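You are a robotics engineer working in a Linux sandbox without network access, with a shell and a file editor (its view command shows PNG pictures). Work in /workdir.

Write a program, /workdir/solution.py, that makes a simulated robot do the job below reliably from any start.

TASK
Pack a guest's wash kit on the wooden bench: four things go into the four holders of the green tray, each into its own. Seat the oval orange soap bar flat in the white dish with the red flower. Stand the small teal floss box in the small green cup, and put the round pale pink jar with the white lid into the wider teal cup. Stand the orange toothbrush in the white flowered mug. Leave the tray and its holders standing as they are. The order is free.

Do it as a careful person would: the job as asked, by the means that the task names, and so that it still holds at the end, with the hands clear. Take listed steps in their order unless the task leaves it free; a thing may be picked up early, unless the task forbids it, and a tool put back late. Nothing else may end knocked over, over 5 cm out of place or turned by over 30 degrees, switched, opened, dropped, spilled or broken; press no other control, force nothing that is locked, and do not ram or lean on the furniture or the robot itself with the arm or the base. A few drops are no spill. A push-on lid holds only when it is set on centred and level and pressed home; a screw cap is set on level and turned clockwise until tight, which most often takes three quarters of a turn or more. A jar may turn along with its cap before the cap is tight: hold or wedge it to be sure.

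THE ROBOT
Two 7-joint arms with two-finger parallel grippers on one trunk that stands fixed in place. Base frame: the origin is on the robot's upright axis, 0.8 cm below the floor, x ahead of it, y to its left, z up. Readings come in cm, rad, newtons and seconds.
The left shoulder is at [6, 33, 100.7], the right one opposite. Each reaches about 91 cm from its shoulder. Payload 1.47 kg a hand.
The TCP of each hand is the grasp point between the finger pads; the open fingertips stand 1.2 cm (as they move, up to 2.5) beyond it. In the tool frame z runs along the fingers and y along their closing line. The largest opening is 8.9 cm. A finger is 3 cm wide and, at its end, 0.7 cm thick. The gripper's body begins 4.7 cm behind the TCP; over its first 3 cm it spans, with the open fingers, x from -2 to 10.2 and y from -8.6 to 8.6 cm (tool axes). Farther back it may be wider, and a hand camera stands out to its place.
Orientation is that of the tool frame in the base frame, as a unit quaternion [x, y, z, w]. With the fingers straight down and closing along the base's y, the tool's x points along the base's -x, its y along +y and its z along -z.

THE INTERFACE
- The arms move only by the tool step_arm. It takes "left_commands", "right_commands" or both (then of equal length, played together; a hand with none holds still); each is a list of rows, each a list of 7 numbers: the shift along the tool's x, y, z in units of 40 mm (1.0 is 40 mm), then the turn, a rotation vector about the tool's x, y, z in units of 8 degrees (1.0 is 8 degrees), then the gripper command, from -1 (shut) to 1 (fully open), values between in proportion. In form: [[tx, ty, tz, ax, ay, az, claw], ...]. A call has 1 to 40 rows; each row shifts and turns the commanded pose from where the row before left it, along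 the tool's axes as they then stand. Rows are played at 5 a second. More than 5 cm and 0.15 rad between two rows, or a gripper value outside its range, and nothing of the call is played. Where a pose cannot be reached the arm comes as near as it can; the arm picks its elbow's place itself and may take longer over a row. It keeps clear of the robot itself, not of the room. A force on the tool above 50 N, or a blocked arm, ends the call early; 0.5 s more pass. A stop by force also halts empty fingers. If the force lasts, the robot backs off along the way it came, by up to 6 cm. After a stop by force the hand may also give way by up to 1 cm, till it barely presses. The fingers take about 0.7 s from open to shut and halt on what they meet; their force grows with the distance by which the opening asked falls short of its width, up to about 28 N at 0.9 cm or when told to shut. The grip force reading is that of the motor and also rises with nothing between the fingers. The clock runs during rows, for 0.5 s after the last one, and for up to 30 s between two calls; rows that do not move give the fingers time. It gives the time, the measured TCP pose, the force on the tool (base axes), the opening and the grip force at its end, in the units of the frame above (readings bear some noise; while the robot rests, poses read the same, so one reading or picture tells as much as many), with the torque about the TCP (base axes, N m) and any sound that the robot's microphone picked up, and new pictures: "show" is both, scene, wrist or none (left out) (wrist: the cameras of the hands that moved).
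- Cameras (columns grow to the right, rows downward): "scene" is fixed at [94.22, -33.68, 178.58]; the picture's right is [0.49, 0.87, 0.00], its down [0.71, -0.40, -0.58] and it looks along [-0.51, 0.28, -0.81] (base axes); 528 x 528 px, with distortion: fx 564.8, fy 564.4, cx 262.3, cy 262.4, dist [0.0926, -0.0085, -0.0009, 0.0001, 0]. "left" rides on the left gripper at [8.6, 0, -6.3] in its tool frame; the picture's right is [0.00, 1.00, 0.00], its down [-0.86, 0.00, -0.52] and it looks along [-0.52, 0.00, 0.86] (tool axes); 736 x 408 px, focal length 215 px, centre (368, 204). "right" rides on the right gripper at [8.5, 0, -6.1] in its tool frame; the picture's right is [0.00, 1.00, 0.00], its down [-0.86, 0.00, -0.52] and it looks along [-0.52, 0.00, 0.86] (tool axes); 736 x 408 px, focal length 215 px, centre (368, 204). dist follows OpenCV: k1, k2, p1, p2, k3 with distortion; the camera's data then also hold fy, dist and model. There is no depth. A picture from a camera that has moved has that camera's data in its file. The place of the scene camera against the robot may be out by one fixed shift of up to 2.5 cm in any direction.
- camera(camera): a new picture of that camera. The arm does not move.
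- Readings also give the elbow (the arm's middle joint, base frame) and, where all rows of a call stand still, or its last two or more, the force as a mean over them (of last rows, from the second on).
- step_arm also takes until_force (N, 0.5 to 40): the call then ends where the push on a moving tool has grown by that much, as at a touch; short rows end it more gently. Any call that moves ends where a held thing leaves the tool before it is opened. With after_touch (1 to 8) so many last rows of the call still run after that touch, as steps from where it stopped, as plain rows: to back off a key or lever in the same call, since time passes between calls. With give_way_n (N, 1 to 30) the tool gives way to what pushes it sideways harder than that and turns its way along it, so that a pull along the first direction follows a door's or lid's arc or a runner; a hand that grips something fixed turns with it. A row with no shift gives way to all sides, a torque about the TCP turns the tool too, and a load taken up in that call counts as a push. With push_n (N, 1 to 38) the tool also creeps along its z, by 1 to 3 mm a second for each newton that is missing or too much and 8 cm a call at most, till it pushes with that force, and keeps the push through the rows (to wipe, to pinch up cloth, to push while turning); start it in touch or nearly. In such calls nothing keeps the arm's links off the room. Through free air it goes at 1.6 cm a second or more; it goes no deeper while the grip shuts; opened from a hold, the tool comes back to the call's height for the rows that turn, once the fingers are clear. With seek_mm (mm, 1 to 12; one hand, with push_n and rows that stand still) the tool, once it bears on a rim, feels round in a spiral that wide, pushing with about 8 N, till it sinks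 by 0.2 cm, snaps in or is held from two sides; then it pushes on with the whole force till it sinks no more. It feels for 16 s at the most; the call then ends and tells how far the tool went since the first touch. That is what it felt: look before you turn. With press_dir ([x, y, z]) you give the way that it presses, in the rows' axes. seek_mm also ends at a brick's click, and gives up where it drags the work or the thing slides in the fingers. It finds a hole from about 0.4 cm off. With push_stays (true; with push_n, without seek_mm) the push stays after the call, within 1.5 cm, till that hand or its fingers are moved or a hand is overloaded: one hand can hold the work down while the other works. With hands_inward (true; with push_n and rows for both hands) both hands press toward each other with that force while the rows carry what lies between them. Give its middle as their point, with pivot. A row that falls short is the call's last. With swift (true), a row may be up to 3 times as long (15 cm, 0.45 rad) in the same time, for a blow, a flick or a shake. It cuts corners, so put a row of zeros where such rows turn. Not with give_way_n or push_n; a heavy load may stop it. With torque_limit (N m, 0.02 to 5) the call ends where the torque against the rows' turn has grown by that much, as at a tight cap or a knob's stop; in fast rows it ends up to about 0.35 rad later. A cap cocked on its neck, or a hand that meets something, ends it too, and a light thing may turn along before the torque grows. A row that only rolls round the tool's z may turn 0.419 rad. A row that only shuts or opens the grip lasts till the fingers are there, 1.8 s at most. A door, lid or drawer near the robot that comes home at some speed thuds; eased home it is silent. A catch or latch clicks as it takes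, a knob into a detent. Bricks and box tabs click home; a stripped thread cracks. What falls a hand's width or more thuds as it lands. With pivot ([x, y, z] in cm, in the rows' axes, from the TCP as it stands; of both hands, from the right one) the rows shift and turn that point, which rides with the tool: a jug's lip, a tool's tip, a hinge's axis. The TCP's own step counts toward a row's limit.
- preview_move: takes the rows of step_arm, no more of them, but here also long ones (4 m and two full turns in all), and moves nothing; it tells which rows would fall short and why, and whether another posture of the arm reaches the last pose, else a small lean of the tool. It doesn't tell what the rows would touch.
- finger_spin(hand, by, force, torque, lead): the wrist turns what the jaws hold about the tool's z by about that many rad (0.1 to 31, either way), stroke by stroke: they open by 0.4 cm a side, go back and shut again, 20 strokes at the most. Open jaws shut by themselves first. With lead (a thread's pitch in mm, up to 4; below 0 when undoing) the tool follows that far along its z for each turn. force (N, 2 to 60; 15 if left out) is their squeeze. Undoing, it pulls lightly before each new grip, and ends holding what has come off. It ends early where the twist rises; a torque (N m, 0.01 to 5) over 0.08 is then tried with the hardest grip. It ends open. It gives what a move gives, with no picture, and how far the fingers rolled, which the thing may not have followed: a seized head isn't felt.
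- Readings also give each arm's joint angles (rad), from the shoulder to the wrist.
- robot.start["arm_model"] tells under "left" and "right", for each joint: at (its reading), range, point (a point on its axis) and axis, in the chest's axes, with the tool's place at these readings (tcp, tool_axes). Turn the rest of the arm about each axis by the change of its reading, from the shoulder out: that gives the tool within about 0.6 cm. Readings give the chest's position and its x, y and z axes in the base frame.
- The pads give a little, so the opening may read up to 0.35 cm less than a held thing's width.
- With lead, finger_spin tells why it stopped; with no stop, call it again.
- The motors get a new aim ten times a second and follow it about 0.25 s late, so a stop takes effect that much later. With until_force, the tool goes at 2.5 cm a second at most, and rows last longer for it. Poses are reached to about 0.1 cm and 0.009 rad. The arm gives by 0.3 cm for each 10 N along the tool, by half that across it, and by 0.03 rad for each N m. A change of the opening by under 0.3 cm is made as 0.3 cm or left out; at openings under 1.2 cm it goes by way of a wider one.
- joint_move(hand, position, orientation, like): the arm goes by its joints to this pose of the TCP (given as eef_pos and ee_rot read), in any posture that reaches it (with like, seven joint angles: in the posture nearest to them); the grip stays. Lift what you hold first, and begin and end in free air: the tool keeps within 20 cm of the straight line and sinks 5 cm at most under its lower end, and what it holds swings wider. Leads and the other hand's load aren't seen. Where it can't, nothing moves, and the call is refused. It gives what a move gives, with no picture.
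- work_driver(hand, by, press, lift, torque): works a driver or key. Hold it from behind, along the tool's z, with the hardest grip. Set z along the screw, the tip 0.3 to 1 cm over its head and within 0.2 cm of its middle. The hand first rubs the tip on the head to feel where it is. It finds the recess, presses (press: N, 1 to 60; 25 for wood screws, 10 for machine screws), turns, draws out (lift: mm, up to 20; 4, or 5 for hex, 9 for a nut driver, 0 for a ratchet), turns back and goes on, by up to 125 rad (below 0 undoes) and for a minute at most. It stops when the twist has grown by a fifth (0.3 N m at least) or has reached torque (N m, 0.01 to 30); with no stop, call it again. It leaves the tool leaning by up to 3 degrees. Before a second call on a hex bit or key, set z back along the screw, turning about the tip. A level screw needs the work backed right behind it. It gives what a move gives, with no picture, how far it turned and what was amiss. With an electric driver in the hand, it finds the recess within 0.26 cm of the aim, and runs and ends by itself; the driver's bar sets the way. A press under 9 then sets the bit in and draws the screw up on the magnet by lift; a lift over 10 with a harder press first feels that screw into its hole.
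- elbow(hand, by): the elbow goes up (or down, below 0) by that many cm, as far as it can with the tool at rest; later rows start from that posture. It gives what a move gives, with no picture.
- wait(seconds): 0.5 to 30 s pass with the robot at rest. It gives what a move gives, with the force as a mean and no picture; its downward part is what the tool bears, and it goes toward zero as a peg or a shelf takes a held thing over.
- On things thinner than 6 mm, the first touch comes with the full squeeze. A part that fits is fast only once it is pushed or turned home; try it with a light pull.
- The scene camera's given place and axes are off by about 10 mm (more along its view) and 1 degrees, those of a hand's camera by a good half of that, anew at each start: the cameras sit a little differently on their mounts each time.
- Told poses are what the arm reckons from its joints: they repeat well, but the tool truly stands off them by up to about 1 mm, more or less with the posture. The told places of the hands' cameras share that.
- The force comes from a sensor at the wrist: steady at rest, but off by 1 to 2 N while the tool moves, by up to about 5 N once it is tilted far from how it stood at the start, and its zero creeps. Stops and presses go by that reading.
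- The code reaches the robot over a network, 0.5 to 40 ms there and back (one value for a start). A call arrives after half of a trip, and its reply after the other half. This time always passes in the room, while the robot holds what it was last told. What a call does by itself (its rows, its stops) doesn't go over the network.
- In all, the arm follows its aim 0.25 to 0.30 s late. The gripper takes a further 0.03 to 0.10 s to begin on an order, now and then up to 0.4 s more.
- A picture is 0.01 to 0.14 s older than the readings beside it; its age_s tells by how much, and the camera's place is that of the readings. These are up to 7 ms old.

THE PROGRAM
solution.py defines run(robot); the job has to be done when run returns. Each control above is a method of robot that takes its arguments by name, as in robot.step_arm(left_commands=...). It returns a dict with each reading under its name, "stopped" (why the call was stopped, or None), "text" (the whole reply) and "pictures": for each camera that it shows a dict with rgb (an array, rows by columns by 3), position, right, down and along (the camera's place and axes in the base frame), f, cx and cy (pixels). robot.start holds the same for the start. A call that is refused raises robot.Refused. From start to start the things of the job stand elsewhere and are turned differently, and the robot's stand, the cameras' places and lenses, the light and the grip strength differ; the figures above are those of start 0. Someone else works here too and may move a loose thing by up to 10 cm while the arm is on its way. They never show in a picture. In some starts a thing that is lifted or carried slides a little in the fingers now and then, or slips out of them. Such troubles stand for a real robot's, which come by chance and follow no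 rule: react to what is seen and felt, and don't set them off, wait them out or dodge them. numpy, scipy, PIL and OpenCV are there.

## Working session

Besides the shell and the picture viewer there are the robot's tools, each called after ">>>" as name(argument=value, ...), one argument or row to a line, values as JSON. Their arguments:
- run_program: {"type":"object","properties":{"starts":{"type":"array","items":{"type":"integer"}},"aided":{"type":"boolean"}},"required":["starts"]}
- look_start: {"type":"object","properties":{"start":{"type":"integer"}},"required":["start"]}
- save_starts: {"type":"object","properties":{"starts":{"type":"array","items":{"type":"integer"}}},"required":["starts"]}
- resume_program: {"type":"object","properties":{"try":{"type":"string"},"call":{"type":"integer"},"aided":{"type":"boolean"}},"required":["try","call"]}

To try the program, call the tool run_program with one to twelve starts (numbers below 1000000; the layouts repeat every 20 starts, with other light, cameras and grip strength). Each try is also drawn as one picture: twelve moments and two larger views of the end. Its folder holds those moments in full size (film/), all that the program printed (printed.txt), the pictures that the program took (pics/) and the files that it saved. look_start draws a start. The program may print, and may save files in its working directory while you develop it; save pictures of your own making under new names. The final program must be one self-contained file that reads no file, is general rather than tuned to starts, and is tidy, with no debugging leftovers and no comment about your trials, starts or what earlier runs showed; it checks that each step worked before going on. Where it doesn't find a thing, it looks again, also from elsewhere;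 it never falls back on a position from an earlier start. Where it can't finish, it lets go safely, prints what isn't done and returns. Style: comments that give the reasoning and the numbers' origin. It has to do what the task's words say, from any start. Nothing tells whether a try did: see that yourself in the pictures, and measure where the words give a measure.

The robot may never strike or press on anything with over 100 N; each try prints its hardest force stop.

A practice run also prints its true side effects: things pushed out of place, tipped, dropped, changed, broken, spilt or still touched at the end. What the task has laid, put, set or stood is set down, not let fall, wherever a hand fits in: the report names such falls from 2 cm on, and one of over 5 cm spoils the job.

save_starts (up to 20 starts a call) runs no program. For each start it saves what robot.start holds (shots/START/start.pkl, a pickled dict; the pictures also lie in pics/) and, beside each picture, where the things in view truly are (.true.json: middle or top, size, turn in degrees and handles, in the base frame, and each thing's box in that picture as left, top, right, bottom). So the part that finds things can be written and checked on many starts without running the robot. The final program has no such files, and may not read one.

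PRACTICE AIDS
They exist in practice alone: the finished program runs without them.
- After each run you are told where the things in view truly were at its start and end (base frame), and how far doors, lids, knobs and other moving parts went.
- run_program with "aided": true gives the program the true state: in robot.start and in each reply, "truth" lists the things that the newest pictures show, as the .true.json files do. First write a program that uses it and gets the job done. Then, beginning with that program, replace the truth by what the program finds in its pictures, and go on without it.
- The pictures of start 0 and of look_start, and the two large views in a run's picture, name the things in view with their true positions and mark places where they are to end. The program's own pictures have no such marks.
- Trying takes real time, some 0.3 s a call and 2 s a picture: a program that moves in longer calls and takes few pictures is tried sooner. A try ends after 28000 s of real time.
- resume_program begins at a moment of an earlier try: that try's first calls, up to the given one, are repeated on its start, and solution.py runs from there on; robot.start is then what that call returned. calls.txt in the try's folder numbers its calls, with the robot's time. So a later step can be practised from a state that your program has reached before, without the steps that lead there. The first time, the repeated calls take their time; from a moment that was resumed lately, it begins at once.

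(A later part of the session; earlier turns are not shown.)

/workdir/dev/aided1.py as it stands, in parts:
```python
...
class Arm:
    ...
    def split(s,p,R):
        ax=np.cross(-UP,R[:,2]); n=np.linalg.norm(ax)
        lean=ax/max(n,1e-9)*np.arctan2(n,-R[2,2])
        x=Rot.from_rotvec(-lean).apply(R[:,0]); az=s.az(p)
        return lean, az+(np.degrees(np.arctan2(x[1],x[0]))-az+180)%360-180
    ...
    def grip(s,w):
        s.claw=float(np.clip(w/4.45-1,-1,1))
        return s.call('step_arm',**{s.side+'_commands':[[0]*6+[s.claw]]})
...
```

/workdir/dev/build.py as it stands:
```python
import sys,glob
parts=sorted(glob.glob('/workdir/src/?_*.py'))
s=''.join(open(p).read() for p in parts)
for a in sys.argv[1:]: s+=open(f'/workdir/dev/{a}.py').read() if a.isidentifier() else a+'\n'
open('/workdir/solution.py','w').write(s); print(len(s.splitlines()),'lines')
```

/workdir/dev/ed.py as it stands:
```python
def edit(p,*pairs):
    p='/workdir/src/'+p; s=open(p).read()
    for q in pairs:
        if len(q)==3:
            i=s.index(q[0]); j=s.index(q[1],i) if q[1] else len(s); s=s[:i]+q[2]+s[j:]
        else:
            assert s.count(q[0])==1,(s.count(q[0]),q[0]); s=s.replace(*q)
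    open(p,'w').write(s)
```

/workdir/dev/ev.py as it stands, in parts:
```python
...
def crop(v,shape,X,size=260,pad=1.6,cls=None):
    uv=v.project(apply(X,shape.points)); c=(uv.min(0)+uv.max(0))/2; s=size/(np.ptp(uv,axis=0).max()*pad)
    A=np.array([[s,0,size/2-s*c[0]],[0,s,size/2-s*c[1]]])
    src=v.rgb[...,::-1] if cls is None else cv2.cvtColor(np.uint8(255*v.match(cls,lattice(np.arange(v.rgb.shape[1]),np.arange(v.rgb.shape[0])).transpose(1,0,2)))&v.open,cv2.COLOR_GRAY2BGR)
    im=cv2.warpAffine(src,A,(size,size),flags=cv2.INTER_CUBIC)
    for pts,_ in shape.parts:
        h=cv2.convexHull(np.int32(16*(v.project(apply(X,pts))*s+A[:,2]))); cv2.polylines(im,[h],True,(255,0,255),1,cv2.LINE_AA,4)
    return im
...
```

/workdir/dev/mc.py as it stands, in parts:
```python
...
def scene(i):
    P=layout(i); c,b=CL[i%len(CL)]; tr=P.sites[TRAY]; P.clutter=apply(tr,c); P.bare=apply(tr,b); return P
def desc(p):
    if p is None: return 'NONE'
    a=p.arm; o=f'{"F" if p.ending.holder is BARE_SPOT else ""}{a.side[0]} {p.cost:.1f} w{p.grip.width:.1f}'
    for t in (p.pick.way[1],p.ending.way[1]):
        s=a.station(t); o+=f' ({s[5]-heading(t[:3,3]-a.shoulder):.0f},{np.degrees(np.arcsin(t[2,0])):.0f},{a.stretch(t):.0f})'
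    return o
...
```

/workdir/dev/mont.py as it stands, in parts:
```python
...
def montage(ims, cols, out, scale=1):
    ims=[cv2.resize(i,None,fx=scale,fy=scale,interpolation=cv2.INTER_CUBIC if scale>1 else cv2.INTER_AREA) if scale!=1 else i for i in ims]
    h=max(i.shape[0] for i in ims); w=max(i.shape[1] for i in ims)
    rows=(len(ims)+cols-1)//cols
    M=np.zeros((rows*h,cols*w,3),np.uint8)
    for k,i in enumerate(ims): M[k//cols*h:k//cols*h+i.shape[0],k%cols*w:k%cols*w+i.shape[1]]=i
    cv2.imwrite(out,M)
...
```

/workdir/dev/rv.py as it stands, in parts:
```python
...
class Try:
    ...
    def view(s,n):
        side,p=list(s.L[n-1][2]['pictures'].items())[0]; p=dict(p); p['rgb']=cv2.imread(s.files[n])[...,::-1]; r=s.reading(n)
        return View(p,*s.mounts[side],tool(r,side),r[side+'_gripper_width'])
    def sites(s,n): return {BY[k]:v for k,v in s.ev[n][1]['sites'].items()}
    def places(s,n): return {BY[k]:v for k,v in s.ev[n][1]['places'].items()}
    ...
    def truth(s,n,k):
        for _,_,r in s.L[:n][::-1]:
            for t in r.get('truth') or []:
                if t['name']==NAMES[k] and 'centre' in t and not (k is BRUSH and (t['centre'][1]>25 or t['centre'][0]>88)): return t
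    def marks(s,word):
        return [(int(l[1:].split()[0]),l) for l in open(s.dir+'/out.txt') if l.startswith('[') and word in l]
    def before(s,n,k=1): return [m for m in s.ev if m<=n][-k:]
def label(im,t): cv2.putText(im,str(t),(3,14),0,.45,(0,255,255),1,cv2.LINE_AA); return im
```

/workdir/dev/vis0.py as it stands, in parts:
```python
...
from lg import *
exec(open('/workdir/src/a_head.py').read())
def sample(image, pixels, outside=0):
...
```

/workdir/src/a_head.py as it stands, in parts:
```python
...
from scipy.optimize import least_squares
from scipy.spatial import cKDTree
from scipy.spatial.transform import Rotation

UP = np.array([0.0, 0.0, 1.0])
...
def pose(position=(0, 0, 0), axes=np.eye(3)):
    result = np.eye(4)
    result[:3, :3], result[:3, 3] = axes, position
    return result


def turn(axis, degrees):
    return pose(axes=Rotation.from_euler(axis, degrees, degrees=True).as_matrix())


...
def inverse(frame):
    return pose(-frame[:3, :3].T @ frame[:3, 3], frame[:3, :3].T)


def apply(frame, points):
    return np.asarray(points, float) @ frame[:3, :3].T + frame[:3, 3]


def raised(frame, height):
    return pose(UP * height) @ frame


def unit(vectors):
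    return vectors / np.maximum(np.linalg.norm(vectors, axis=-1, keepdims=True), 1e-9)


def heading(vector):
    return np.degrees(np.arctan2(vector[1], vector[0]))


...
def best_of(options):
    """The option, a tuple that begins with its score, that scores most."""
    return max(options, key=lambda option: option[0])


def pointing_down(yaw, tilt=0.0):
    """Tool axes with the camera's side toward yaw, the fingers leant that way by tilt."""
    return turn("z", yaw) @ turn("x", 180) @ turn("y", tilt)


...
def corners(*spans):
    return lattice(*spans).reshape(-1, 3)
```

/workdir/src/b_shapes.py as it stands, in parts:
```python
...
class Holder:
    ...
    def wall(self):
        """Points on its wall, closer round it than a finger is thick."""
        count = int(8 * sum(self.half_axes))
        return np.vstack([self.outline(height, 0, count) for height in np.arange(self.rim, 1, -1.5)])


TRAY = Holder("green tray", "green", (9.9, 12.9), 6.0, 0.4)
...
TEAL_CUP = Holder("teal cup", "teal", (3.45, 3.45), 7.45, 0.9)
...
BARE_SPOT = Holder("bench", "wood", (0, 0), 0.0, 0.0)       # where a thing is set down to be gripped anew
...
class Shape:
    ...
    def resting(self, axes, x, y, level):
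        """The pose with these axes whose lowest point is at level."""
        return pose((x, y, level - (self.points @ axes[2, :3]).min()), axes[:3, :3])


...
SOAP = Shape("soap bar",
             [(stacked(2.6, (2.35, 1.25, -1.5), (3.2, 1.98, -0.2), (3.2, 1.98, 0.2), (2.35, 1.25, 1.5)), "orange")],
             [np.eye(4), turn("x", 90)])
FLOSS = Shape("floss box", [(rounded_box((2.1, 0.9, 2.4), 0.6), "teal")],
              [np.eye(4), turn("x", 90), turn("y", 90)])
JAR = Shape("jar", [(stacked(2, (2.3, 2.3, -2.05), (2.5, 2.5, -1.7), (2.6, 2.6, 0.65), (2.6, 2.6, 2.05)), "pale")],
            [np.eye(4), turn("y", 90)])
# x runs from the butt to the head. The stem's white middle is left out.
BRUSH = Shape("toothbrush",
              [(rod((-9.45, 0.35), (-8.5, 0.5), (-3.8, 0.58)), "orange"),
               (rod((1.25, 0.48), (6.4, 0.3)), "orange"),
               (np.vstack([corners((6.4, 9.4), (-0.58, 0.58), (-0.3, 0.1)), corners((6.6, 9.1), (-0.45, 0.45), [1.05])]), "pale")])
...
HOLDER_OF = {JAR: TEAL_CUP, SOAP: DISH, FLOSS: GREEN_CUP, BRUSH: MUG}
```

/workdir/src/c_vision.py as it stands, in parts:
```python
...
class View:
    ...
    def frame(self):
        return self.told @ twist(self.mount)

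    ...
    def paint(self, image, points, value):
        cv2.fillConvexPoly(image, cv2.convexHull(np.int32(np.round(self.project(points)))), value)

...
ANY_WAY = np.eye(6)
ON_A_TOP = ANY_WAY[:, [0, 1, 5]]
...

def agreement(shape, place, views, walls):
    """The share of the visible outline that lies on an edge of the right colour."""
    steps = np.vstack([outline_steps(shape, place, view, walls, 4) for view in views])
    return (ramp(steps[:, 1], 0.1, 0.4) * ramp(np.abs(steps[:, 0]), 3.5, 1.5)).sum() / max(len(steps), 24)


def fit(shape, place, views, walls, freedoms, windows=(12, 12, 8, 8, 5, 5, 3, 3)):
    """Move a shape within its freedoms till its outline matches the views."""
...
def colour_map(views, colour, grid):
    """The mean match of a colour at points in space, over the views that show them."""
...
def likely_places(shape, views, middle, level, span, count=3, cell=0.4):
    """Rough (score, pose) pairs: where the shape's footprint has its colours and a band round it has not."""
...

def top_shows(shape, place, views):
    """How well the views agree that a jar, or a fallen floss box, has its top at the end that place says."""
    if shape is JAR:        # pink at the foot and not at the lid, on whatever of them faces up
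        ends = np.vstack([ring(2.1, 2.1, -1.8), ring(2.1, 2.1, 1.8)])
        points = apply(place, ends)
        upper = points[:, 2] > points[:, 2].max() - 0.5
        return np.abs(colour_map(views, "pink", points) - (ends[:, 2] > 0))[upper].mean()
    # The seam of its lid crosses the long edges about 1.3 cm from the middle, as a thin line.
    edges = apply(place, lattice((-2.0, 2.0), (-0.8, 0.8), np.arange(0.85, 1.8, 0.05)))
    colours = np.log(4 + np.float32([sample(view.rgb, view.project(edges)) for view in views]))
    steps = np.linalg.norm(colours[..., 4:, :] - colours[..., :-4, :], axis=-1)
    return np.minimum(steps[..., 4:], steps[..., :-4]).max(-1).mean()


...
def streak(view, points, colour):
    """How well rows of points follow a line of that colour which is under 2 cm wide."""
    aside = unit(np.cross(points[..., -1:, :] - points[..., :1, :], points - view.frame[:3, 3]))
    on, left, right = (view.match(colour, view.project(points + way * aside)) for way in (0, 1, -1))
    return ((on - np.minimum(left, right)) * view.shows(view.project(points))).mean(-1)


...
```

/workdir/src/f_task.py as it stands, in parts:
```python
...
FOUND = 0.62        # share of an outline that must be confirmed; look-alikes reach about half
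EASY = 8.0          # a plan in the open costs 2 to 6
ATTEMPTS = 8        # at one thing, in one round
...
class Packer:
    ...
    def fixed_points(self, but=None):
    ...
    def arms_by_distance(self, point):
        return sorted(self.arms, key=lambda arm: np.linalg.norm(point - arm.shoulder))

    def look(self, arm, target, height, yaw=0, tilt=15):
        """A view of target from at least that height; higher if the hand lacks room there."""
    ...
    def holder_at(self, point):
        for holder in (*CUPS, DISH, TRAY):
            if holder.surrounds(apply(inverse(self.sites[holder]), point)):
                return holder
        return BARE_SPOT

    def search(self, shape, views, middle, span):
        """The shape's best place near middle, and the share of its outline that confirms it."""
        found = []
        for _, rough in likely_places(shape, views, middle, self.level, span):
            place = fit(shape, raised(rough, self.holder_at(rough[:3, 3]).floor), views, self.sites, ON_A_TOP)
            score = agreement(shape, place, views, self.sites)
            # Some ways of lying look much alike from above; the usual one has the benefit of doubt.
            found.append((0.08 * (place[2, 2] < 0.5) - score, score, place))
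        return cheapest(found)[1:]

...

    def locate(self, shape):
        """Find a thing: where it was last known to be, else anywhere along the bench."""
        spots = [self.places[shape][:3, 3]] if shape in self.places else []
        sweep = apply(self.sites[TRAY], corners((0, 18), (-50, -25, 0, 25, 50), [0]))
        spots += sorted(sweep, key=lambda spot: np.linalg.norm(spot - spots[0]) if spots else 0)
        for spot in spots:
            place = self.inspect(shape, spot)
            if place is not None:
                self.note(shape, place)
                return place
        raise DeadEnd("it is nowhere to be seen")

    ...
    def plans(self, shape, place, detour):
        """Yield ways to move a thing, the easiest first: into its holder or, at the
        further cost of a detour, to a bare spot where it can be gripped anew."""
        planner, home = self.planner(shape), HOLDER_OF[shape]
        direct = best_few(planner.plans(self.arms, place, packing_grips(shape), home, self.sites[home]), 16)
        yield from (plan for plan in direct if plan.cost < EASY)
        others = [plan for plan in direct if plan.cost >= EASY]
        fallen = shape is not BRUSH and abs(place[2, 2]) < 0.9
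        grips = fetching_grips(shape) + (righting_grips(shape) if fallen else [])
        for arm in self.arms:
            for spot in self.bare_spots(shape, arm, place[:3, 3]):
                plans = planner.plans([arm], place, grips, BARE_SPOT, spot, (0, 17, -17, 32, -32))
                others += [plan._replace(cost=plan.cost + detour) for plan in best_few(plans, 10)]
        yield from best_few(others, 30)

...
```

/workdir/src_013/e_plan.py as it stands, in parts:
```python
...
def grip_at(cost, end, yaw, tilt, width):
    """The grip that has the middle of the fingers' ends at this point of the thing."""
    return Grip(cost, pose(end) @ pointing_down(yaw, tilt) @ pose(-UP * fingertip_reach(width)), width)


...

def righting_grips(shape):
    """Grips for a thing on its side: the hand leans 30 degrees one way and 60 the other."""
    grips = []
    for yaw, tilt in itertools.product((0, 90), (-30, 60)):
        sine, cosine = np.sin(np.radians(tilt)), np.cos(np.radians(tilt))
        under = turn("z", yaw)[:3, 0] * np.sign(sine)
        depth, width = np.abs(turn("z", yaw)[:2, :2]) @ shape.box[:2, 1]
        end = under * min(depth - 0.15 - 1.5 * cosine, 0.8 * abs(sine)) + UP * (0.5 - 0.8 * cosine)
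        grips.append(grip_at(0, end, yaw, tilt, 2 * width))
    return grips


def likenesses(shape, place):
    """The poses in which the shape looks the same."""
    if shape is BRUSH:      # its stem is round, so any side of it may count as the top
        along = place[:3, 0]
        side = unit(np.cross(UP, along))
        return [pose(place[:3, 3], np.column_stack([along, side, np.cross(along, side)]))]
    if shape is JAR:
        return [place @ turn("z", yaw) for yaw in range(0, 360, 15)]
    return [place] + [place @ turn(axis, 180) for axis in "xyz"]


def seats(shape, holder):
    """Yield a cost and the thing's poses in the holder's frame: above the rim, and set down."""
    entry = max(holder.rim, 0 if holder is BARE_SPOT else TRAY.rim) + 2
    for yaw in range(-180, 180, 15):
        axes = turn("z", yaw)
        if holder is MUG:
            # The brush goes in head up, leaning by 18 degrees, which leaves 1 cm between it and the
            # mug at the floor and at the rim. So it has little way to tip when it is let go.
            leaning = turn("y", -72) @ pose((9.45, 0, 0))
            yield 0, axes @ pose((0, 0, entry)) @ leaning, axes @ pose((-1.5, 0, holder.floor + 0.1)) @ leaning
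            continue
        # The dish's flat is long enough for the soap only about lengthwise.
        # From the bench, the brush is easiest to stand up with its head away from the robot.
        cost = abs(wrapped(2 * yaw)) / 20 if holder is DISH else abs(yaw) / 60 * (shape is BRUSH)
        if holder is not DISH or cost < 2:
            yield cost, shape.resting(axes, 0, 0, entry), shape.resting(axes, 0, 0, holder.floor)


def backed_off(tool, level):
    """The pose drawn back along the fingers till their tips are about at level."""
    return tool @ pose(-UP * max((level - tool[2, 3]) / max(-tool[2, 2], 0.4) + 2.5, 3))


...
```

View /workdir/view/a.png

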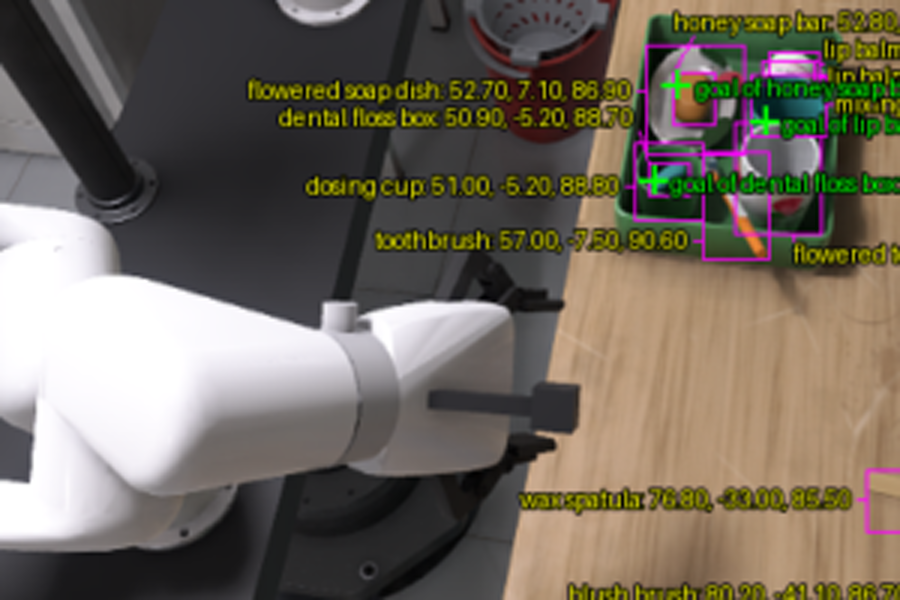

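```bash
cd /workdir/dev && python - <<'E'
from ed import edit
edit('a_head.py',("from scipy.spatial import cKDTree\n","from scipy.spatial import cKDTree, distance_matrix\n"),
('''def pointing_down(''','''def lying_along(position, along):
    """The pose with this x axis and a level y axis."""
    side = unit(np.cross(UP, along))
    return pose(position, np.column_stack([along, side, np.cross(along, side)]))


def pointing_down('''))
edit('c_vision.py',
('''def agreement(shape, place, views, walls):
    """The share of the visible outline that lies on an edge of the right colour."""
''','''def agreement(shape, place, views, walls, least=24):
    """The share of the visible outline, or of so many points at least, that lies on an edge of the right colour."""
'''),("max(len(steps), 24)","max(len(steps), least)"),
('''def top_shows(''','''def propped_brushes(views, middle, level):
    """Rough poses of the brush at any slant, from pairs of points in space that look orange in most views."""
    ways = np.arange(-20, 20, 0.4)
    space = corners(middle[0] + ways, middle[1] + ways, level + np.arange(0.5, 15, 0.6))
    space = space[colour_map(views, "orange", space) > 0.55]
    space = space[np.unique(np.round(space / 0.7), axis=0, return_index=True)[1]][:2000]
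    # Its orange pieces have their middles at x = -6.6 and 3.8.
    handles, necks = space[np.argwhere(np.abs(distance_matrix(space, space) - 10.4) < 0.3).T]
    if not len(handles):
        return []
    along = unit(necks - handles)
    middles, scores = handles + 6.6 * along, 1
    for points, colour in BRUSH.parts:
        lines = middles[:, None] + along[:, None] * np.linspace(points[:, 0].min(), points[:, 0].max(), 10)[:, None]
        scores = scores * np.mean([streak(view, lines, colour) for view in views], axis=0).clip(0.05)
    return [lying_along(middles[scores.argmax()], along[scores.argmax()]) @ turn("x", roll) for roll in (0, 90, 180, 270)]


def top_shows('''))
edit('e_plan.py',
('def righting_grips','def likenesses','''def righting_grips(shape):
    """Grips from all round, for a thing that has tumbled. The hand can lean by 30 degrees
    one way and 60 the other, so one that stands on its head takes two moves."""
    grips = []
    for yaw, tilt in itertools.product((0,) if shape is JAR else (0, 90), (-120, -90, -60, -30, 60, 90, 120, 150, 200)):
        sine, cosine = np.sin(np.radians(tilt)), np.cos(np.radians(tilt))
        under = turn("z", yaw)[:3, 0] * np.sign(sine)
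        depth, width = np.abs(turn("z", yaw)[:2, :2]) @ shape.box[:2, 1]
        # The fingers' corners stay 0.15 cm short of the side on which it lies.
        grips.append(grip_at(0, under * min(depth - 0.15 - 1.5 * abs(cosine), 0.8 * abs(sine)), yaw, tilt, 2 * width))
    return grips


'''),
('''        along = place[:3, 0]
        side = unit(np.cross(UP, along))
        return [pose(place[:3, 3], np.column_stack([along, side, np.cross(along, side)]))]
''','''        return [lying_along(place[:3, 3], place[:3, 0])]
'''),
('''for axis in "xyz"]''','''for axis in ("xyz" if shape is SOAP else "z")]'''),
('''            yield cost, shape.resting(axes, 0, 0, entry), shape.resting(axes, 0, 0, holder.floor)
''','''            yield cost, shape.resting(axes, 0, 0, entry), shape.resting(axes, 0, 0, holder.floor)
        # What can't be righted in one move is laid down with its top toward the robot or away from it.
        for rest in (axes @ each for each in shape.rests[1:] if holder is BARE_SPOT):
            for lying in (rest, rest @ turn("z", 180)) if abs(rest[0, 2]) > 0.8 else ():
                yield 10, shape.resting(lying, 0, 0, entry), shape.resting(lying, 0, 0, 0)
'''))
edit('f_task.py',
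('EASY = 8.0','SURE = 0.8          # with less, the thing is looked at from more sides\nEASY = 8.0'),
('    def search(self','    def locate(self','''    def could_be_at(self, shape, place):
        """Whether the shape would be above the bench, and no holder's wall run through its core."""
        walls = np.vstack([apply(inverse(place) @ site, holder.wall()) for holder, site in self.sites.items()])
        core = np.maximum(shape.box[:, 1] - 0.4, 0.01)
        return (np.linalg.norm(walls / core, axis=1).min() > 1
                and apply(place, shape.points)[:, 2].min() > self.level - 0.7)

    def search(self, shape, views, middle, span):
        """The shape's best place near middle, and the share of its outline that confirms it."""
        def rated(rough, freedoms, doubt):
            place = fit(shape, rough, views, self.sites, freedoms)
            score = agreement(shape, place, views, self.sites, 80) * self.could_be_at(shape, place)
            return score - doubt, score, place

        # Some ways of lying look much alike from above; the usual one has the benefit of doubt.
        found = [rated(raised(rough, self.holder_at(rough[:3, 3]).floor), ON_A_TOP, 0.08 * (rough[2, 2] < 0.5))
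                 for _, rough in likely_places(shape, views, middle, self.level, span)]
        _, score, place = best_of(found)
        if score < SURE:        # after a fall it may be propped against something
            slanted = [place] + (propped_brushes(views, middle, self.level) if shape is BRUSH else [])
            found += [rated(rough, ANY_WAY, 0.15) for rough in slanted]
        return best_of(found)[1:]

    def inspect(self, shape, point):
        """Look closely round a point of the bench, from two sides or more. Gives the shape's place or None."""
        views = []
        for bearing in (90, 0, 60):
            point = np.array([*point[:2], self.level])
            arm = self.arms_by_distance(point)[0]
            aside = apply(turn("z", heading(point - arm.shoulder) + bearing * arm.sign), (8, 0, 0))
            views = views[-2:] + [self.look(arm, point + way * aside, 24) for way in (1, -1)]
            self.views = self.views[:12] + self.views[12:][-8:] + views[-2:]
            score, place = self.search(shape, views, point, (24, 30))
            plain = np.linalg.norm(place[:2, 3] - point[:2]) < 8 and np.abs(place[2, :3]).max() > 0.9999
            if score < FOUND * 0.7 or (plain and score > SURE):
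                break
            point = place[:3, 3]
        if score < FOUND:
            return None
        if shape is FLOSS and abs(place[2, 2]) < 0.7:       # its seam shows only from close by
            views = [self.look(arm, place[:3, 3], 12, yaw, 10) for yaw in (-40, 40)]
        elif shape is not JAR:
            return place
        return max(place, place @ turn("x", 180), key=lambda each: top_shows(shape, each, views))

'''),
("fallen = shape is not BRUSH and abs(place[2, 2]) < 0.9","fallen = shape is not BRUSH and max(each[2, 2] for each in likenesses(shape, place)) < 0.9"))
E
cat > t2.py <<'E'
from rv import *
class R: start={}
def packer(T,n):
    P=Packer(R); P.sites=T.sites(n); P.places=T.places(n); return P
if __name__=='__main__':
  T=Try(13,125); ims=[]
  for sh,w,cnt in ((JAR,'search jar',16),(BRUSH,'search tooth',10)):
    for n,l in T.marks(w)[2:cnt]:
        m=T.before(n,2); V=[T.view(k) for k in m]; P=packer(T,m[-1]); mid=np.mean([v.frame[:3,3] for v in V],0); t=T.truth(n,sh)
        t0=time.time(); s,X=P.search(sh,V,mid,(24,30))
        print(n,sh.name,'off',(mid-t['centre'])[:2].round(),'old',l.split('[')[1].split()[-1],f'new {s:.2f}',X[:3,3]-t['centre'],X[2,:3],f'{time.time()-t0:.1f}s')
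        if sh is BRUSH and len(ims)<8: ims+=[label(crop(v,sh,X,300,1.4),n) for v in V]
  montage(ims,4,'/workdir/view/a.png')
E
python t2.py
```

```text
57 jar off [ 3. -3.] old 0.64 new 0.47 [ 0.13  0.29 -0.43] [0. 0. 1.] 0.2s
62 jar off [  0. -19.] old 0.54 new 0.39 [ 0.2   0.29 -0.43] [0. 0. 1.] 0.1s
67 jar off [-3. -9.] old 0.55 new 0.55 [ 0.19  0.59 -0.43] [0. 0. 1.] 0.1s
71 jar off [ 3. -0.] old 0.51 new 0.51 [-0.02  0.21 -0.43] [0. 0. 1.] 0.2s
75 jar off [13. -9.] old 0.93 new 0.28 [-1.11  1.24  0.12] [-1.  0.  0.] 0.2s
80 jar off [ -5. -15.] old 0.38 new 0.40 [-11.37  -5.23  -0.18] [-0.35  0.89  0.3 ] 0.1s
85 jar off [-1. 17.] old 0.62 new 0.61 [-0.    0.24 -0.43] [0. 0. 1.] 0.1s
89 jar off [ 3. -0.] old 0.61 new 0.52 [ 0.05  0.23 -0.43] [0. 0. 1.] 0.1s
93 jar off [17. 16.] old 0.67 new 0.65 [ 0.5  -0.    0.12] [-1.  0.  0.] 0.1s
97 jar off [ 4. -1.] old 0.52 new 0.52 [ 0.16  0.21 -0.43] [0. 0. 1.] 0.1s
102 jar off [ -5. -31.] old 0.47 new 0.46 [-11.27  -4.86   0.72] [-1.  0.  0.] 0.1s
106 jar off [ -0. -11.] old 0.50 new 0.50 [ 0.07  0.45 -0.43] [0. 0. 1.] 0.1s
110 jar off [ 14. -33.] old 0.70 new 0.22 [ 13.29 -12.88  -0.83] [0. 0. 1.] 0.1s
114 jar off [-5. -8.] old 0.73 new 0.69 [0.33 0.74 0.12] [-1.  0.  0.] 0.1s
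333 toothbrush off [  5. -10.] old 0.28 new 0.77 [ 0.06 -0.1  -0.17] [-0.42  0.12  0.9 ] 0.7s
337 toothbrush off [  1. -15.] old 0.49 new 0.80 [ 0.06 -0.11 -0.13] [-0.42  0.05  0.91] 0.6s
341 toothbrush off [3. 2.] old 0.40 new 0.93 [ 0.08 -0.15 -0.19] [-0.44  0.02  0.9 ] 0.6s
345 toothbrush off [ 20. -16.] old 0.33 new 0.19 [ 24.57 -26.84  -4.6 ] [0. 0. 1.] 1.8s
350 toothbrush off [3. 8.] old 0.45 new 0.82 [ 0.05  0.02 -0.11] [-0.42  0.12  0.9 ] 0.6s
355 toothbrush off [3. 1.] old 0.40 new 0.31 [ 1.32 -7.8  -4.6 ] [0. 0. 1.] 0.6s
360 toothbrush off [19.  8.] old 0.26 new 0.43 [ 2.83 -6.3   4.17] [-0.77  0.48  0.42] 0.6s
365 toothbrush off [ -0. -41.] old 0.21 new 0.06 [-10.72 -41.08  -4.6 ] [0. 0. 1.] 0.4s
```

View /workdir/view/a.png

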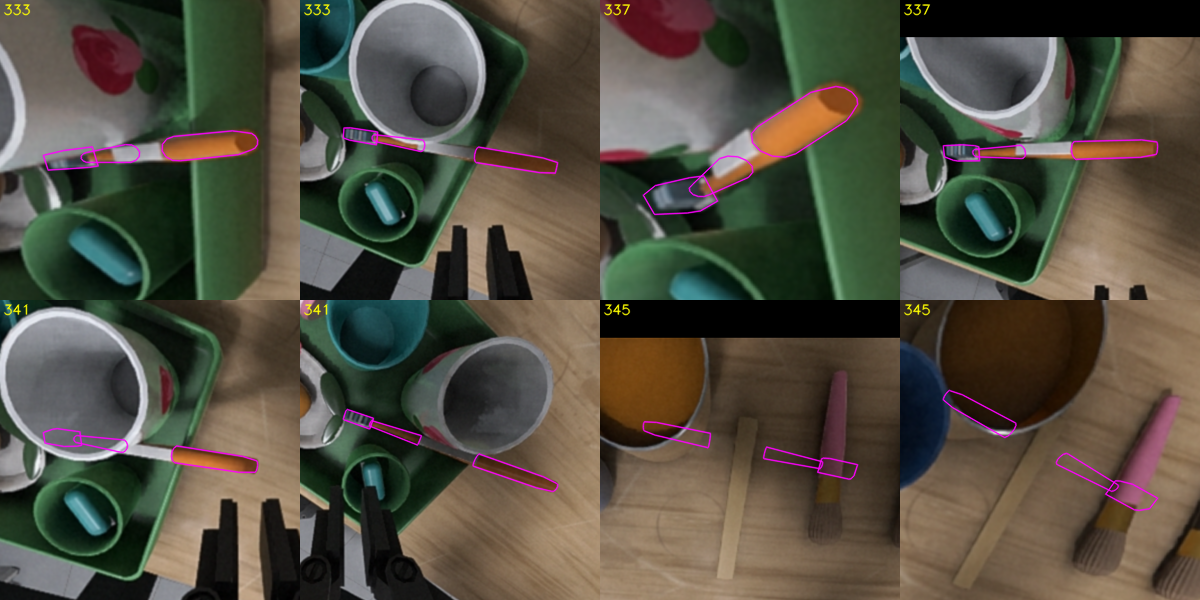

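```bash
cd /workdir/dev && cat > t3.py <<'E'
from t2 import *
T=Try(13,125); ims=[]; sh=JAR
for n in (57,71):
    m=T.before(n,2); V=[T.view(k) for k in m]; P=packer(T,m[-1]); t=T.truth(n,sh); print(t, P.sites[TEAL_CUP][:3,3],T.truth(n,TEAL_CUP)['centre'])
    F=[fit(sh,sh.resting(turn('z',y)@r,*t['centre'][:2],P.level+.4),V,P.sites,ON_A_TOP) for r in sh.rests for y in range(0,360,30)]
    S=[agreement(sh,X,V,P.sites,80) for X in F]; print(np.array(S),[int(P.could_be_at(sh,X)) for X in F]); X=F[np.argmax(S)]; print(X[:3,3]-t['centre'])
    ims+=[crop(v,sh,X,300,1.6,c) for v in V for c in (None,'pale')]
montage(ims,4,'/workdir/view/a.png')
E
python t3.py
```

```text
{'name': 'lip balm jar', 'centre': [62.8, 9.4, 88.3], 'size': [5.2, 5.2, 3.7], 'yaw': 169.0, 'tilt': 89, 'foot_top_z': [85.2, 91.4]} [61.75  3.03 85.42] [61.8, 3.0, 89.3]
[0.48 0.48 0.48 0.48 0.48 0.48 0.48 0.48 0.48 0.48 0.48 0.48 0.46 0.34 0.54 0.55 0.46 0.4  0.44 0.37 0.52 0.51 0.51 0.42] [1, 1, 1, 1, 1, 1, 1, 1, 1, 1, 1, 1, 1, 1, 1, 1, 1, 1, 1, 1, 1, 1, 1, 1]
[0.03 0.09 0.12]
{'name': 'lip balm jar', 'centre': [62.8, 9.4, 88.3], 'size': [5.2, 5.2, 3.7], 'yaw': 169.0, 'tilt': 89, 'foot_top_z': [85.2, 91.4]} [61.75  3.03 85.42] [61.8, 3.0, 89.3]
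[0.51 0.51 0.51 0.51 0.51 0.51 0.51 0.51 0.51 0.51 0.51 0.51 0.5  0.37 0.62 0.61 0.42 0.5  0.49 0.39 0.58 0.61 0.43 0.5 ] [1, 1, 1, 1, 1, 1, 1, 1, 1, 1, 1, 1, 1, 1, 1, 1, 1, 1, 1, 1, 1, 1, 1, 1]
[0.08 0.14 0.12]
```

View /workdir/view/a.png

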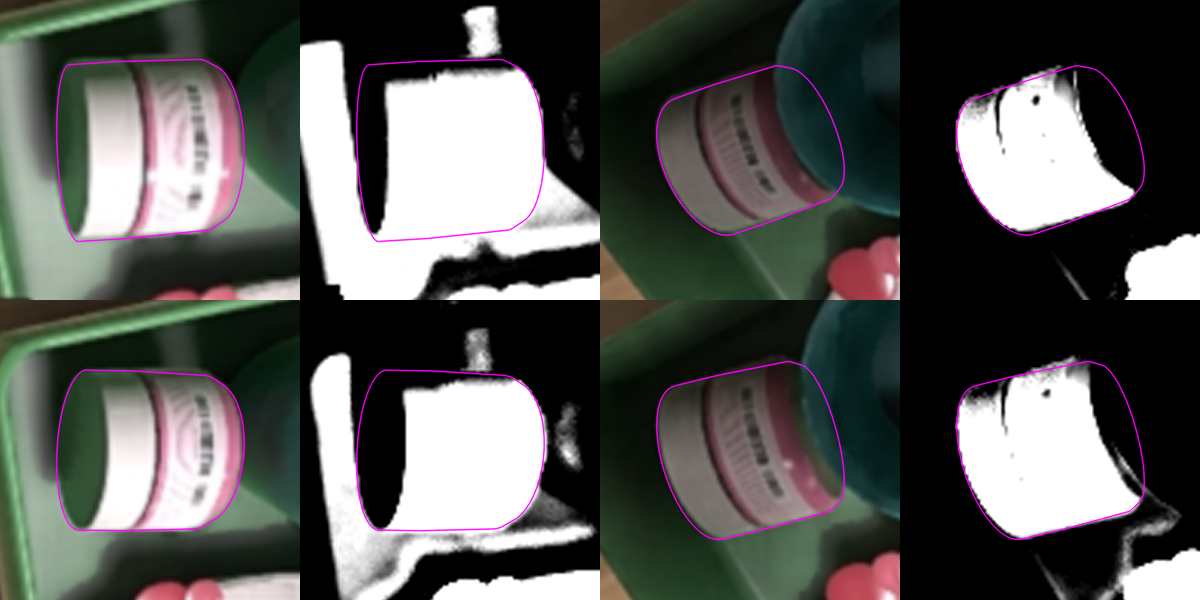

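```bash
cd /workdir/dev && python - <<'E'
from ed import edit
edit('f_task.py',
('        def rated(rough','    def inspect(self','''        def rated(rough, freedoms, doubt):
            place = fit(shape, rough, views, self.sites, freedoms)
            score = agreement(shape, place, views, self.sites, 80) * self.could_be_at(shape, place)
            if self.holder_at(place[:3, 3]) is not BARE_SPOT:       # glints and mirrored green spoil a sixth of it
                score *= 1.2
            return score - doubt, score, place

        def rated_at_rest(axes, point):
            # Some ways of lying look much alike from above; the usual one has the benefit of doubt.
            rough = shape.resting(axes, *point[:2], self.level + self.holder_at(point).floor)
            return rated(rough, ON_A_TOP, 0.05 * (axes[2, 2] < 0.5))

        found = [rated_at_rest(rough, rough[:3, 3]) for _, rough in likely_places(shape, views, middle, self.level, span)]
        _, score, place = best_of(found)
        if score < SURE:        # after a fall it may lie any way round, or be propped against something
            if shape is BRUSH:
                slanted = propped_brushes(views, middle, self.level)
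                turns = [place @ turn("x", roll) for roll in (90, 180, 270)]
            else:
                slanted = [place]
                turns = [turn("z", yaw) @ rest for yaw in range(0, 180, 30) for rest in shape.rests]
            found += [rated(rough, ANY_WAY, 0.15) for rough in slanted]
            found += [rated_at_rest(axes, place[:3, 3]) for axes in turns]
        return best_of(found)[1:]

'''))
E
python t2.py | head -14; cat > t3.py <<'E'
from t2 import *
# regression over all logged inspections, and look-alikes with the true thing blanked out
worst={}
for d in sorted(glob.glob('/workdir/runs/01[235]*/log.pkl')):
    run,st=d.split('/')[-2].split('_start'); T=Try(run,st); seen=0
    for n,l in T.marks('search ')[4:]:
        sh0=[s for s in HOLDER_OF if 'search '+s.name in l][0]; m=T.before(n,2); V=[T.view(k) for k in m]; P=packer(T,m[-1]); mid=np.mean([v.frame[:3,3] for v in V],0)
        if st!='125':
            t=T.truth(n,sh0); s,X=P.search(sh0,V,mid,(24,30)); e=X[:3,3]-t['centre']
            if s<.8 or np.linalg.norm(e)>.5: print(T.tag,n,sh0.name,f'{s:.2f}',e,X[2,:3],t['tilt'])
        for sh in HOLDER_OF:
            t=T.truth(n,sh); W=[T.view(k) for k in m]
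            if t is None: continue
            r=max(t['size'])/2+.8
            for v in W: v.paint(v.open,np.array(t['centre'])+corners((-r,r),(-r,r),(-2,3)),0)
            if sh is BRUSH and n%3: continue
            s,X=P.search(sh,W,mid,(24,30)); worst.setdefault(sh.name,[]).append((round(s,2),T.tag,n,tuple(apply(inverse(P.sites[TRAY]),X[:3,3]).round().tolist())))
for k,v in worst.items(): print(k,len(v),[tuple(map(str,x)) for x in sorted(v)[::-1][:6]])
E
time python t3.py
```

```text
57 jar off [ 3. -3.] old 0.64 new 0.66 [0.04 0.09 0.12] [-1.  0.  0.] 0.3s
62 jar off [  0. -19.] old 0.54 new 0.49 [ 0.16  0.27 -0.43] [0. 0. 1.] 0.3s
67 jar off [-3. -9.] old 0.55 new 0.68 [ 0.18  0.59 -0.43] [0. 0. 1.] 0.3s
71 jar off [ 3. -0.] old 0.51 new 0.73 [0.08 0.13 0.12] [-1.  0.  0.] 0.3s
75 jar off [13. -9.] old 0.93 new 0.34 [-0.93  1.21  0.12] [-1.  0.  0.] 0.3s
80 jar off [ -5. -15.] old 0.38 new 0.44 [-11.32  -5.48   0.72] [-1.  0.  0.] 0.3s
85 jar off [-1. 17.] old 0.62 new 0.91 [0.15 0.2  0.12] [-1.  0.  0.] 0.3s
89 jar off [ 3. -0.] old 0.61 new 0.79 [0.06 0.12 0.12] [-1.  0.  0.] 0.3s
93 jar off [17. 16.] old 0.67 new 0.79 [0.11 0.21 0.12] [-1.  0.  0.] 0.3s
97 jar off [ 4. -1.] old 0.52 new 0.80 [0.08 0.16 0.12] [-1.  0.  0.] 0.3s
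102 jar off [ -5. -31.] old 0.47 new 0.56 [-11.27  -4.86   0.72] [-1.  0.  0.] 0.3s
106 jar off [ -0. -11.] old 0.50 new 0.82 [ 0.13 -0.04  0.12] [-1.  0.  0.] 0.3s
110 jar off [ 14. -33.] old 0.70 new 0.23 [ 13.22 -12.69  -0.83] [0. 0. 1.] 0.3s
114 jar off [-5. -8.] old 0.73 new 0.83 [0.33 0.74 0.12] [-1.  0.  0.] 0.1s
012/114 133 toothbrush 0.79 [ 0.02 -0.05 -0.18] [0. 0. 1.] 0
012/117 132 toothbrush 0.72 [ 0.07  0.08 -0.22] [0. 0. 1.] 0
013/120 61 jar 0.92 [-0.05  0.03 -0.77] [-0.01  0.04  1.  ] 180
015/128 159 jar 0.97 [ 0.9   0.41 -0.62] [-0.02 -0.02  1.  ] 178
jar 314 [('0.66', '013/125', '159', '(26.0, 54.0, 4.0)'), ('0.62', '015/128', '83', '(22.0, -19.0, 2.0)'), ('0.62', '015/127', '81', '(22.0, -19.0, 2.0)'), ('0.59', '013/125', '501', '(-15.0, -17.0, 3.0)'), ('0.58', '013/125', '431', '(-15.0, -17.0, 3.0)'), ('0.57', '013/129', '100', '(-15.0, -16.0, 3.0)')]
soap bar 314 [('0.6', '013/125', '93', '(16.0, 55.0, 3.0)'), ('0.49', '015/126', '153', '(17.0, 57.0, 2.0)'), ('0.49', '013/125', '980', '(16.0, 58.0, 2.0)'), ('0.48', '013/125', '1094', '(16.0, 58.0, 2.0)'), ('0.48', '013/125', '426', '(16.0, 58.0, 2.0)'), ('0.48', '013/123', '85', '(16.0, 57.0, 2.0)')]
floss box 314 [('0.7', '013/125', '827', '(-3.0, -3.0, 3.0)'), ('0.69', '013/125', '863', '(-3.0, -3.0, 3.0)'), ('0.69', '013/125', '439', '(5.0, -11.0, 3.0)'), ('0.69', '013/125', '106', '(-3.0, -11.0, 3.0)'), ('0.67', '012/107', '90', '(-4.0, -11.0, 2.0)'), ('0.64', '013/125', '737', '(-4.0, -3.0, 3.0)')]
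toothbrush 104 [('0.71', '013/125', '360', '(1.0, 3.0, 8.0)'), ('0.68', '012/107', '60', '(24.0, 9.0, 6.0)'), ('0.63', '012/107', '90', '(-1.0, -4.0, 11.0)'), ('0.58', '013/125', '591', '(-3.0, 1.0, 9.0)'), ('0.57', '013/125', '468', '(-2.0, 1.0, 9.0)'), ('0.57', '012/114', '120', '(22.0, -23.0, 11.0)')]
real	8m20.463s
user	8m21.939s
sys	0m6.886s
```

```bash
cd /workdir/dev && python - <<'E'
from ed import edit
edit('b_shapes.py',('''            [np.eye(4), turn("y", 90)])
# x runs''','''            [np.eye(4), turn("y", 90), turn("y", 180)])
# x runs'''))
E
cat > mc2.py <<'E'
from mc import *
rng=np.random.default_rng(int(sys.argv[1])); res={}; t0=time.time(); N=0
for i in range(20):
    P=scene(i); tr=P.sites[TRAY]
    for sh,r in ((FLOSS,1),(FLOSS,2),(JAR,1),(JAR,2),(SOAP,1)):
        X0=P.places[sh]; tree=cKDTree(np.vstack([P.fixed_points(sh),P.clutter])[:,:2]); sg=np.sign(X0[1,3]-tr[1,3])
        for _ in range(200):
            q=np.array([rng.uniform(-10,20),sg*rng.uniform(14,45),0]); X=sh.resting(turn('z',rng.uniform(0,360))@sh.rests[r],*apply(tr,q)[:2],P.level)
            if tree.query(apply(X,sh.filling)[:,:2])[0].min()>.5: break
        o=[]; det=3; X1=X
        for k in range(6):
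            p=next(P.plans(sh,X,det),None); o.append(desc(p)); N+=1
            if p is None or p.ending.holder is not BARE_SPOT: break
            X=p.ending.way[1]@inverse(p.grip.tool); det=100
        kind='none' if p is None else len(o); res[sh.name,r,str(kind)]=res.get((sh.name,r,str(kind)),0)+1
        if p is None or len(o)>3: print(i,sh.name,r,X1[:2,3].round(),q[:2].round(),round(heading(X1[:3,2])),o)
print(sorted(res.items()),(time.time()-t0)/N)
E
python mc2.py 0
```

```text
1 jar 1 [65. 31.] [ 8. 26.] -1 ['Fl 13.0 w5.2 (1,0,53) (2,0,54)', 'Fl 110.0 w5.2 (2,0,54) (2,0,54)', 'Fl 110.0 w5.2 (2,0,54) (2,0,54)', 'Fl 110.0 w5.2 (2,0,54) (2,0,54)', 'Fl 110.0 w5.2 (2,0,54) (2,0,54)', 'Fl 110.0 w5.2 (2,0,54) (2,0,54)']
1 jar 2 [67. 31.] [11. 26.] 49 ['Fl 14.8 w5.2 (80,-30,58) (2,60,32)', 'Fl 110.0 w5.2 (2,-0,54) (2,0,54)', 'Fl 110.0 w5.2 (2,0,54) (2,0,54)', 'Fl 110.0 w5.2 (2,0,54) (2,0,54)', 'Fl 110.0 w5.2 (2,0,54) (2,0,54)', 'Fl 110.0 w5.2 (2,0,54) (2,0,54)']
2 floss box 1 [ 72. -26.] [  1. -32.] 26 ['Fr 19.6 w4.2 (20,30,47) (4,30,42)', 'Fr 116.1 w4.2 (4,-0,56) (4,-0,56)', 'Fr 116.1 w4.2 (4,-0,56) (4,-0,56)', 'Fr 116.1 w4.2 (4,-0,56) (4,-0,56)', 'Fr 116.1 w4.2 (4,-0,56) (4,-0,56)', 'Fr 116.1 w4.2 (4,-0,56) (4,-0,56)']
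2 jar 2 [69. 25.] [ 0. 19.] 162 ['Fl 14.9 w5.2 (94,-30,57) (-2,60,37)', 'Fl 110.0 w5.2 (-2,-0,57) (-2,0,57)', 'Fl 110.0 w5.2 (-2,0,57) (-2,0,57)', 'Fl 110.0 w5.2 (-2,0,57) (-2,0,57)', 'Fl 110.0 w5.2 (-2,0,57) (-2,0,57)', 'Fl 110.0 w5.2 (-2,0,57) (-2,0,57)']
4 jar 2 [74. 16.] [18. 18.] -98 ['Fl 15.1 w5.2 (111,-30,60) (9,60,37)', 'Fl 110.0 w5.2 (9,-0,57) (2,0,51)', 'Fl 105.7 w5.2 (29,-29,61) (8,60,31)', 'l 3.0 w5.2 (-7,-0,52) (-5,0,58)']
6 jar 2 [71. 23.] [ 7. 22.] 87 ['Fl 14.9 w5.2 (96,-30,59) (-1,60,34)', 'Fl 110.0 w5.2 (-1,-0,55) (-1,0,55)', 'Fl 110.0 w5.2 (-1,0,55) (-1,0,55)', 'Fl 110.0 w5.2 (-1,0,55) (-1,0,55)', 'Fl 110.0 w5.2 (-1,0,55) (-1,0,55)', 'Fl 110.0 w5.2 (-1,0,55) (-1,0,55)']
11 jar 2 [71. 32.] [10. 24.] -104 ['Fl 14.9 w5.2 (91,-30,59) (0,60,36)', 'Fl 110.0 w5.2 (0,-0,56) (0,0,56)', 'Fl 110.0 w5.2 (0,0,56) (0,0,56)', 'Fl 110.0 w5.2 (0,0,56) (0,0,56)', 'Fl 110.0 w5.2 (0,0,56) (0,0,56)', 'Fl 110.0 w5.2 (0,0,56) (0,0,56)']
11 soap bar 1 [64. 38.] [ 4. 30.] -166 ['Fl 13.1 w6.4 (10,-0,52) (-1,-0,57)', 'Fl 110.1 w6.4 (-1,-0,57) (-1,-0,57)', 'Fl 110.1 w6.4 (-1,-0,57) (-1,-0,57)', 'Fl 110.1 w6.4 (-1,-0,57) (-1,-0,57)', 'Fl 110.1 w6.4 (-1,-0,57) (-1,-0,57)', 'Fl 110.1 w6.4 (-1,-0,57) (-1,-0,57)']
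12 floss box 2 [ 77. -18.] [ 14. -29.] -4 ['Fr 16.0 w1.8 (-17,30,53) (3,30,41)', 'Fr 110.1 w1.8 (3,-0,54) (-4,0,51)', 'Fr 110.1 w1.8 (-4,0,51) (-2,0,51)', 'Fr 110.1 w1.8 (-2,0,51) (-2,0,51)', 'Fr 110.1 w1.8 (-2,0,51) (-2,0,51)', 'Fr 110.1 w1.8 (-2,0,51) (-2,0,51)']
13 floss box 1 [ 72. -16.] [ 15. -26.] 27 ['Fr 20.2 w4.2 (13,30,49) (1,30,40)', 'Fr 116.1 w4.2 (1,-0,53) (1,-0,53)', 'Fr 116.1 w4.2 (1,-0,53) (1,-0,53)', 'Fr 116.1 w4.2 (1,-0,53) (1,-0,53)', 'Fr 116.1 w4.2 (1,-0,53) (1,-0,53)', 'Fr 116.1 w4.2 (1,-0,53) (1,-0,53)']
16 floss box 2 [ 75. -30.] [ 17. -32.] 14 ['Fr 15.4 w1.8 (12,0,63) (7,0,55)', 'Fr 110.1 w1.8 (7,0,55) (3,0,41)', 'Fr 101.1 w1.8 (3,-30,56) (42,60,32)', 'r 2.8 w1.8 (41,-0,49) (15,0,49)']
17 jar 2 [81. 17.] [18. 20.] -176 ['Fl 15.6 w5.2 (151,-30,59) (-2,60,32)', 'Fl 110.0 w5.2 (-2,-0,53) (-2,0,53)', 'Fl 110.0 w5.2 (-2,0,53) (-2,0,53)', 'Fl 110.0 w5.2 (-2,0,53) (-2,0,53)', 'Fl 110.0 w5.2 (-2,0,53) (-2,0,53)', 'Fl 110.0 w5.2 (-2,0,53) (-2,0,53)']
19 floss box 2 [ 59. -10.] [ -2. -16.] 6 ['Fr 27.7 w1.8 (16,60,31) (4,60,33)', 'Fr 110.1 w1.8 (4,-0,54) (4,0,54)', 'Fr 110.1 w1.8 (4,0,54) (4,0,54)', 'Fr 110.1 w1.8 (4,0,54) (4,0,54)', 'Fr 110.1 w1.8 (4,0,54) (4,0,54)', 'Fr 110.1 w1.8 (4,0,54) (4,0,54)']
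19 soap bar 1 [73. 23.] [12. 17.] 37 ['Fl 14.0 w6.4 (46,-0,61) (1,-0,58)', 'Fl 110.1 w6.4 (1,0,58) (1,-0,58)', 'Fl 110.1 w6.4 (1,-0,58) (1,-0,58)', 'Fl 110.1 w6.4 (1,-0,58) (1,-0,58)', 'Fl 110.1 w6.4 (1,-0,58) (1,-0,58)', 'Fl 110.1 w6.4 (1,-0,58) (1,-0,58)']
[(('floss box', 1, '2'), 17), (('floss box', 1, '3'), 1), (('floss box', 1, '6'), 2), (('floss box', 2, '2'), 15), (('floss box', 2, '3'), 2), (('floss box', 2, '4'), 1), (('floss box', 2, '6'), 2), (('jar', 1, '1'), 2), (('jar', 1, '2'), 16), (('jar', 1, '3'), 1), (('jar', 1, '6'), 1), (('jar', 2, '2'), 2), (('jar', 2, '3'), 12), (('jar', 2, '4'), 1), (('jar', 2, '6'), 5), (('soap bar', 1, '2'), 17), (('soap bar', 1, '3'), 1), (('soap bar', 1, '6'), 2)] 1.438021931308932
```

```bash
cd /workdir/dev && python - <<'E'
from ed import edit
edit('e_plan.py',("        # What can't be righted","\n\ndef backed_off",'''        # What can't be righted in one move is laid down, with its top not away from the robot.
        for rest in (axes @ each for each in shape.rests if holder is BARE_SPOT and abs(each[2, 2]) < 0.5):
            for lying in (rest, rest @ turn("z", 180)) if rest[0, 2] < 0.1 else ():
                yield 15, shape.resting(lying, 0, 0, entry), shape.resting(lying, 0, 0, 0)
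'''))
E
python mc2.py 0 | cut -c1-330
```

```text
11 soap bar 1 [64. 38.] [ 4. 30.] -166 ['Fl 18.1 w6.4 (10,-0,52) (-1,-0,57)', 'Fl 115.1 w6.4 (-1,-0,57) (-1,-0,57)', 'Fl 115.1 w6.4 (-1,-0,57) (-1,-0,57)', 'Fl 115.1 w6.4 (-1,-0,57) (-1,-0,57)', 'Fl 115.1 w6.4 (-1,-0,57) (-1,-0,57)', 'Fl 115.1 w6.4 (-1,-0,57) (-1,-0,57)']
[(('floss box', 1, '2'), 17), (('floss box', 1, '3'), 3), (('floss box', 2, '2'), 15), (('floss box', 2, '3'), 5), (('jar', 1, '1'), 2), (('jar', 1, '2'), 17), (('jar', 1, '3'), 1), (('jar', 2, '2'), 8), (('jar', 2, '3'), 12), (('soap bar', 1, '2'), 18), (('soap bar', 1, '3'), 1), (('soap bar', 1, '6'), 1)] 1.3580366149544716
```

```bash
cd /workdir && python dev/build.py trace drop "_WHEN={FLOSS:(.9,10,32),JAR:(.7,12,28),SOAP:(.8,16,40),BRUSH:(.9,20,55)}"
```

```text
1610 lines
```

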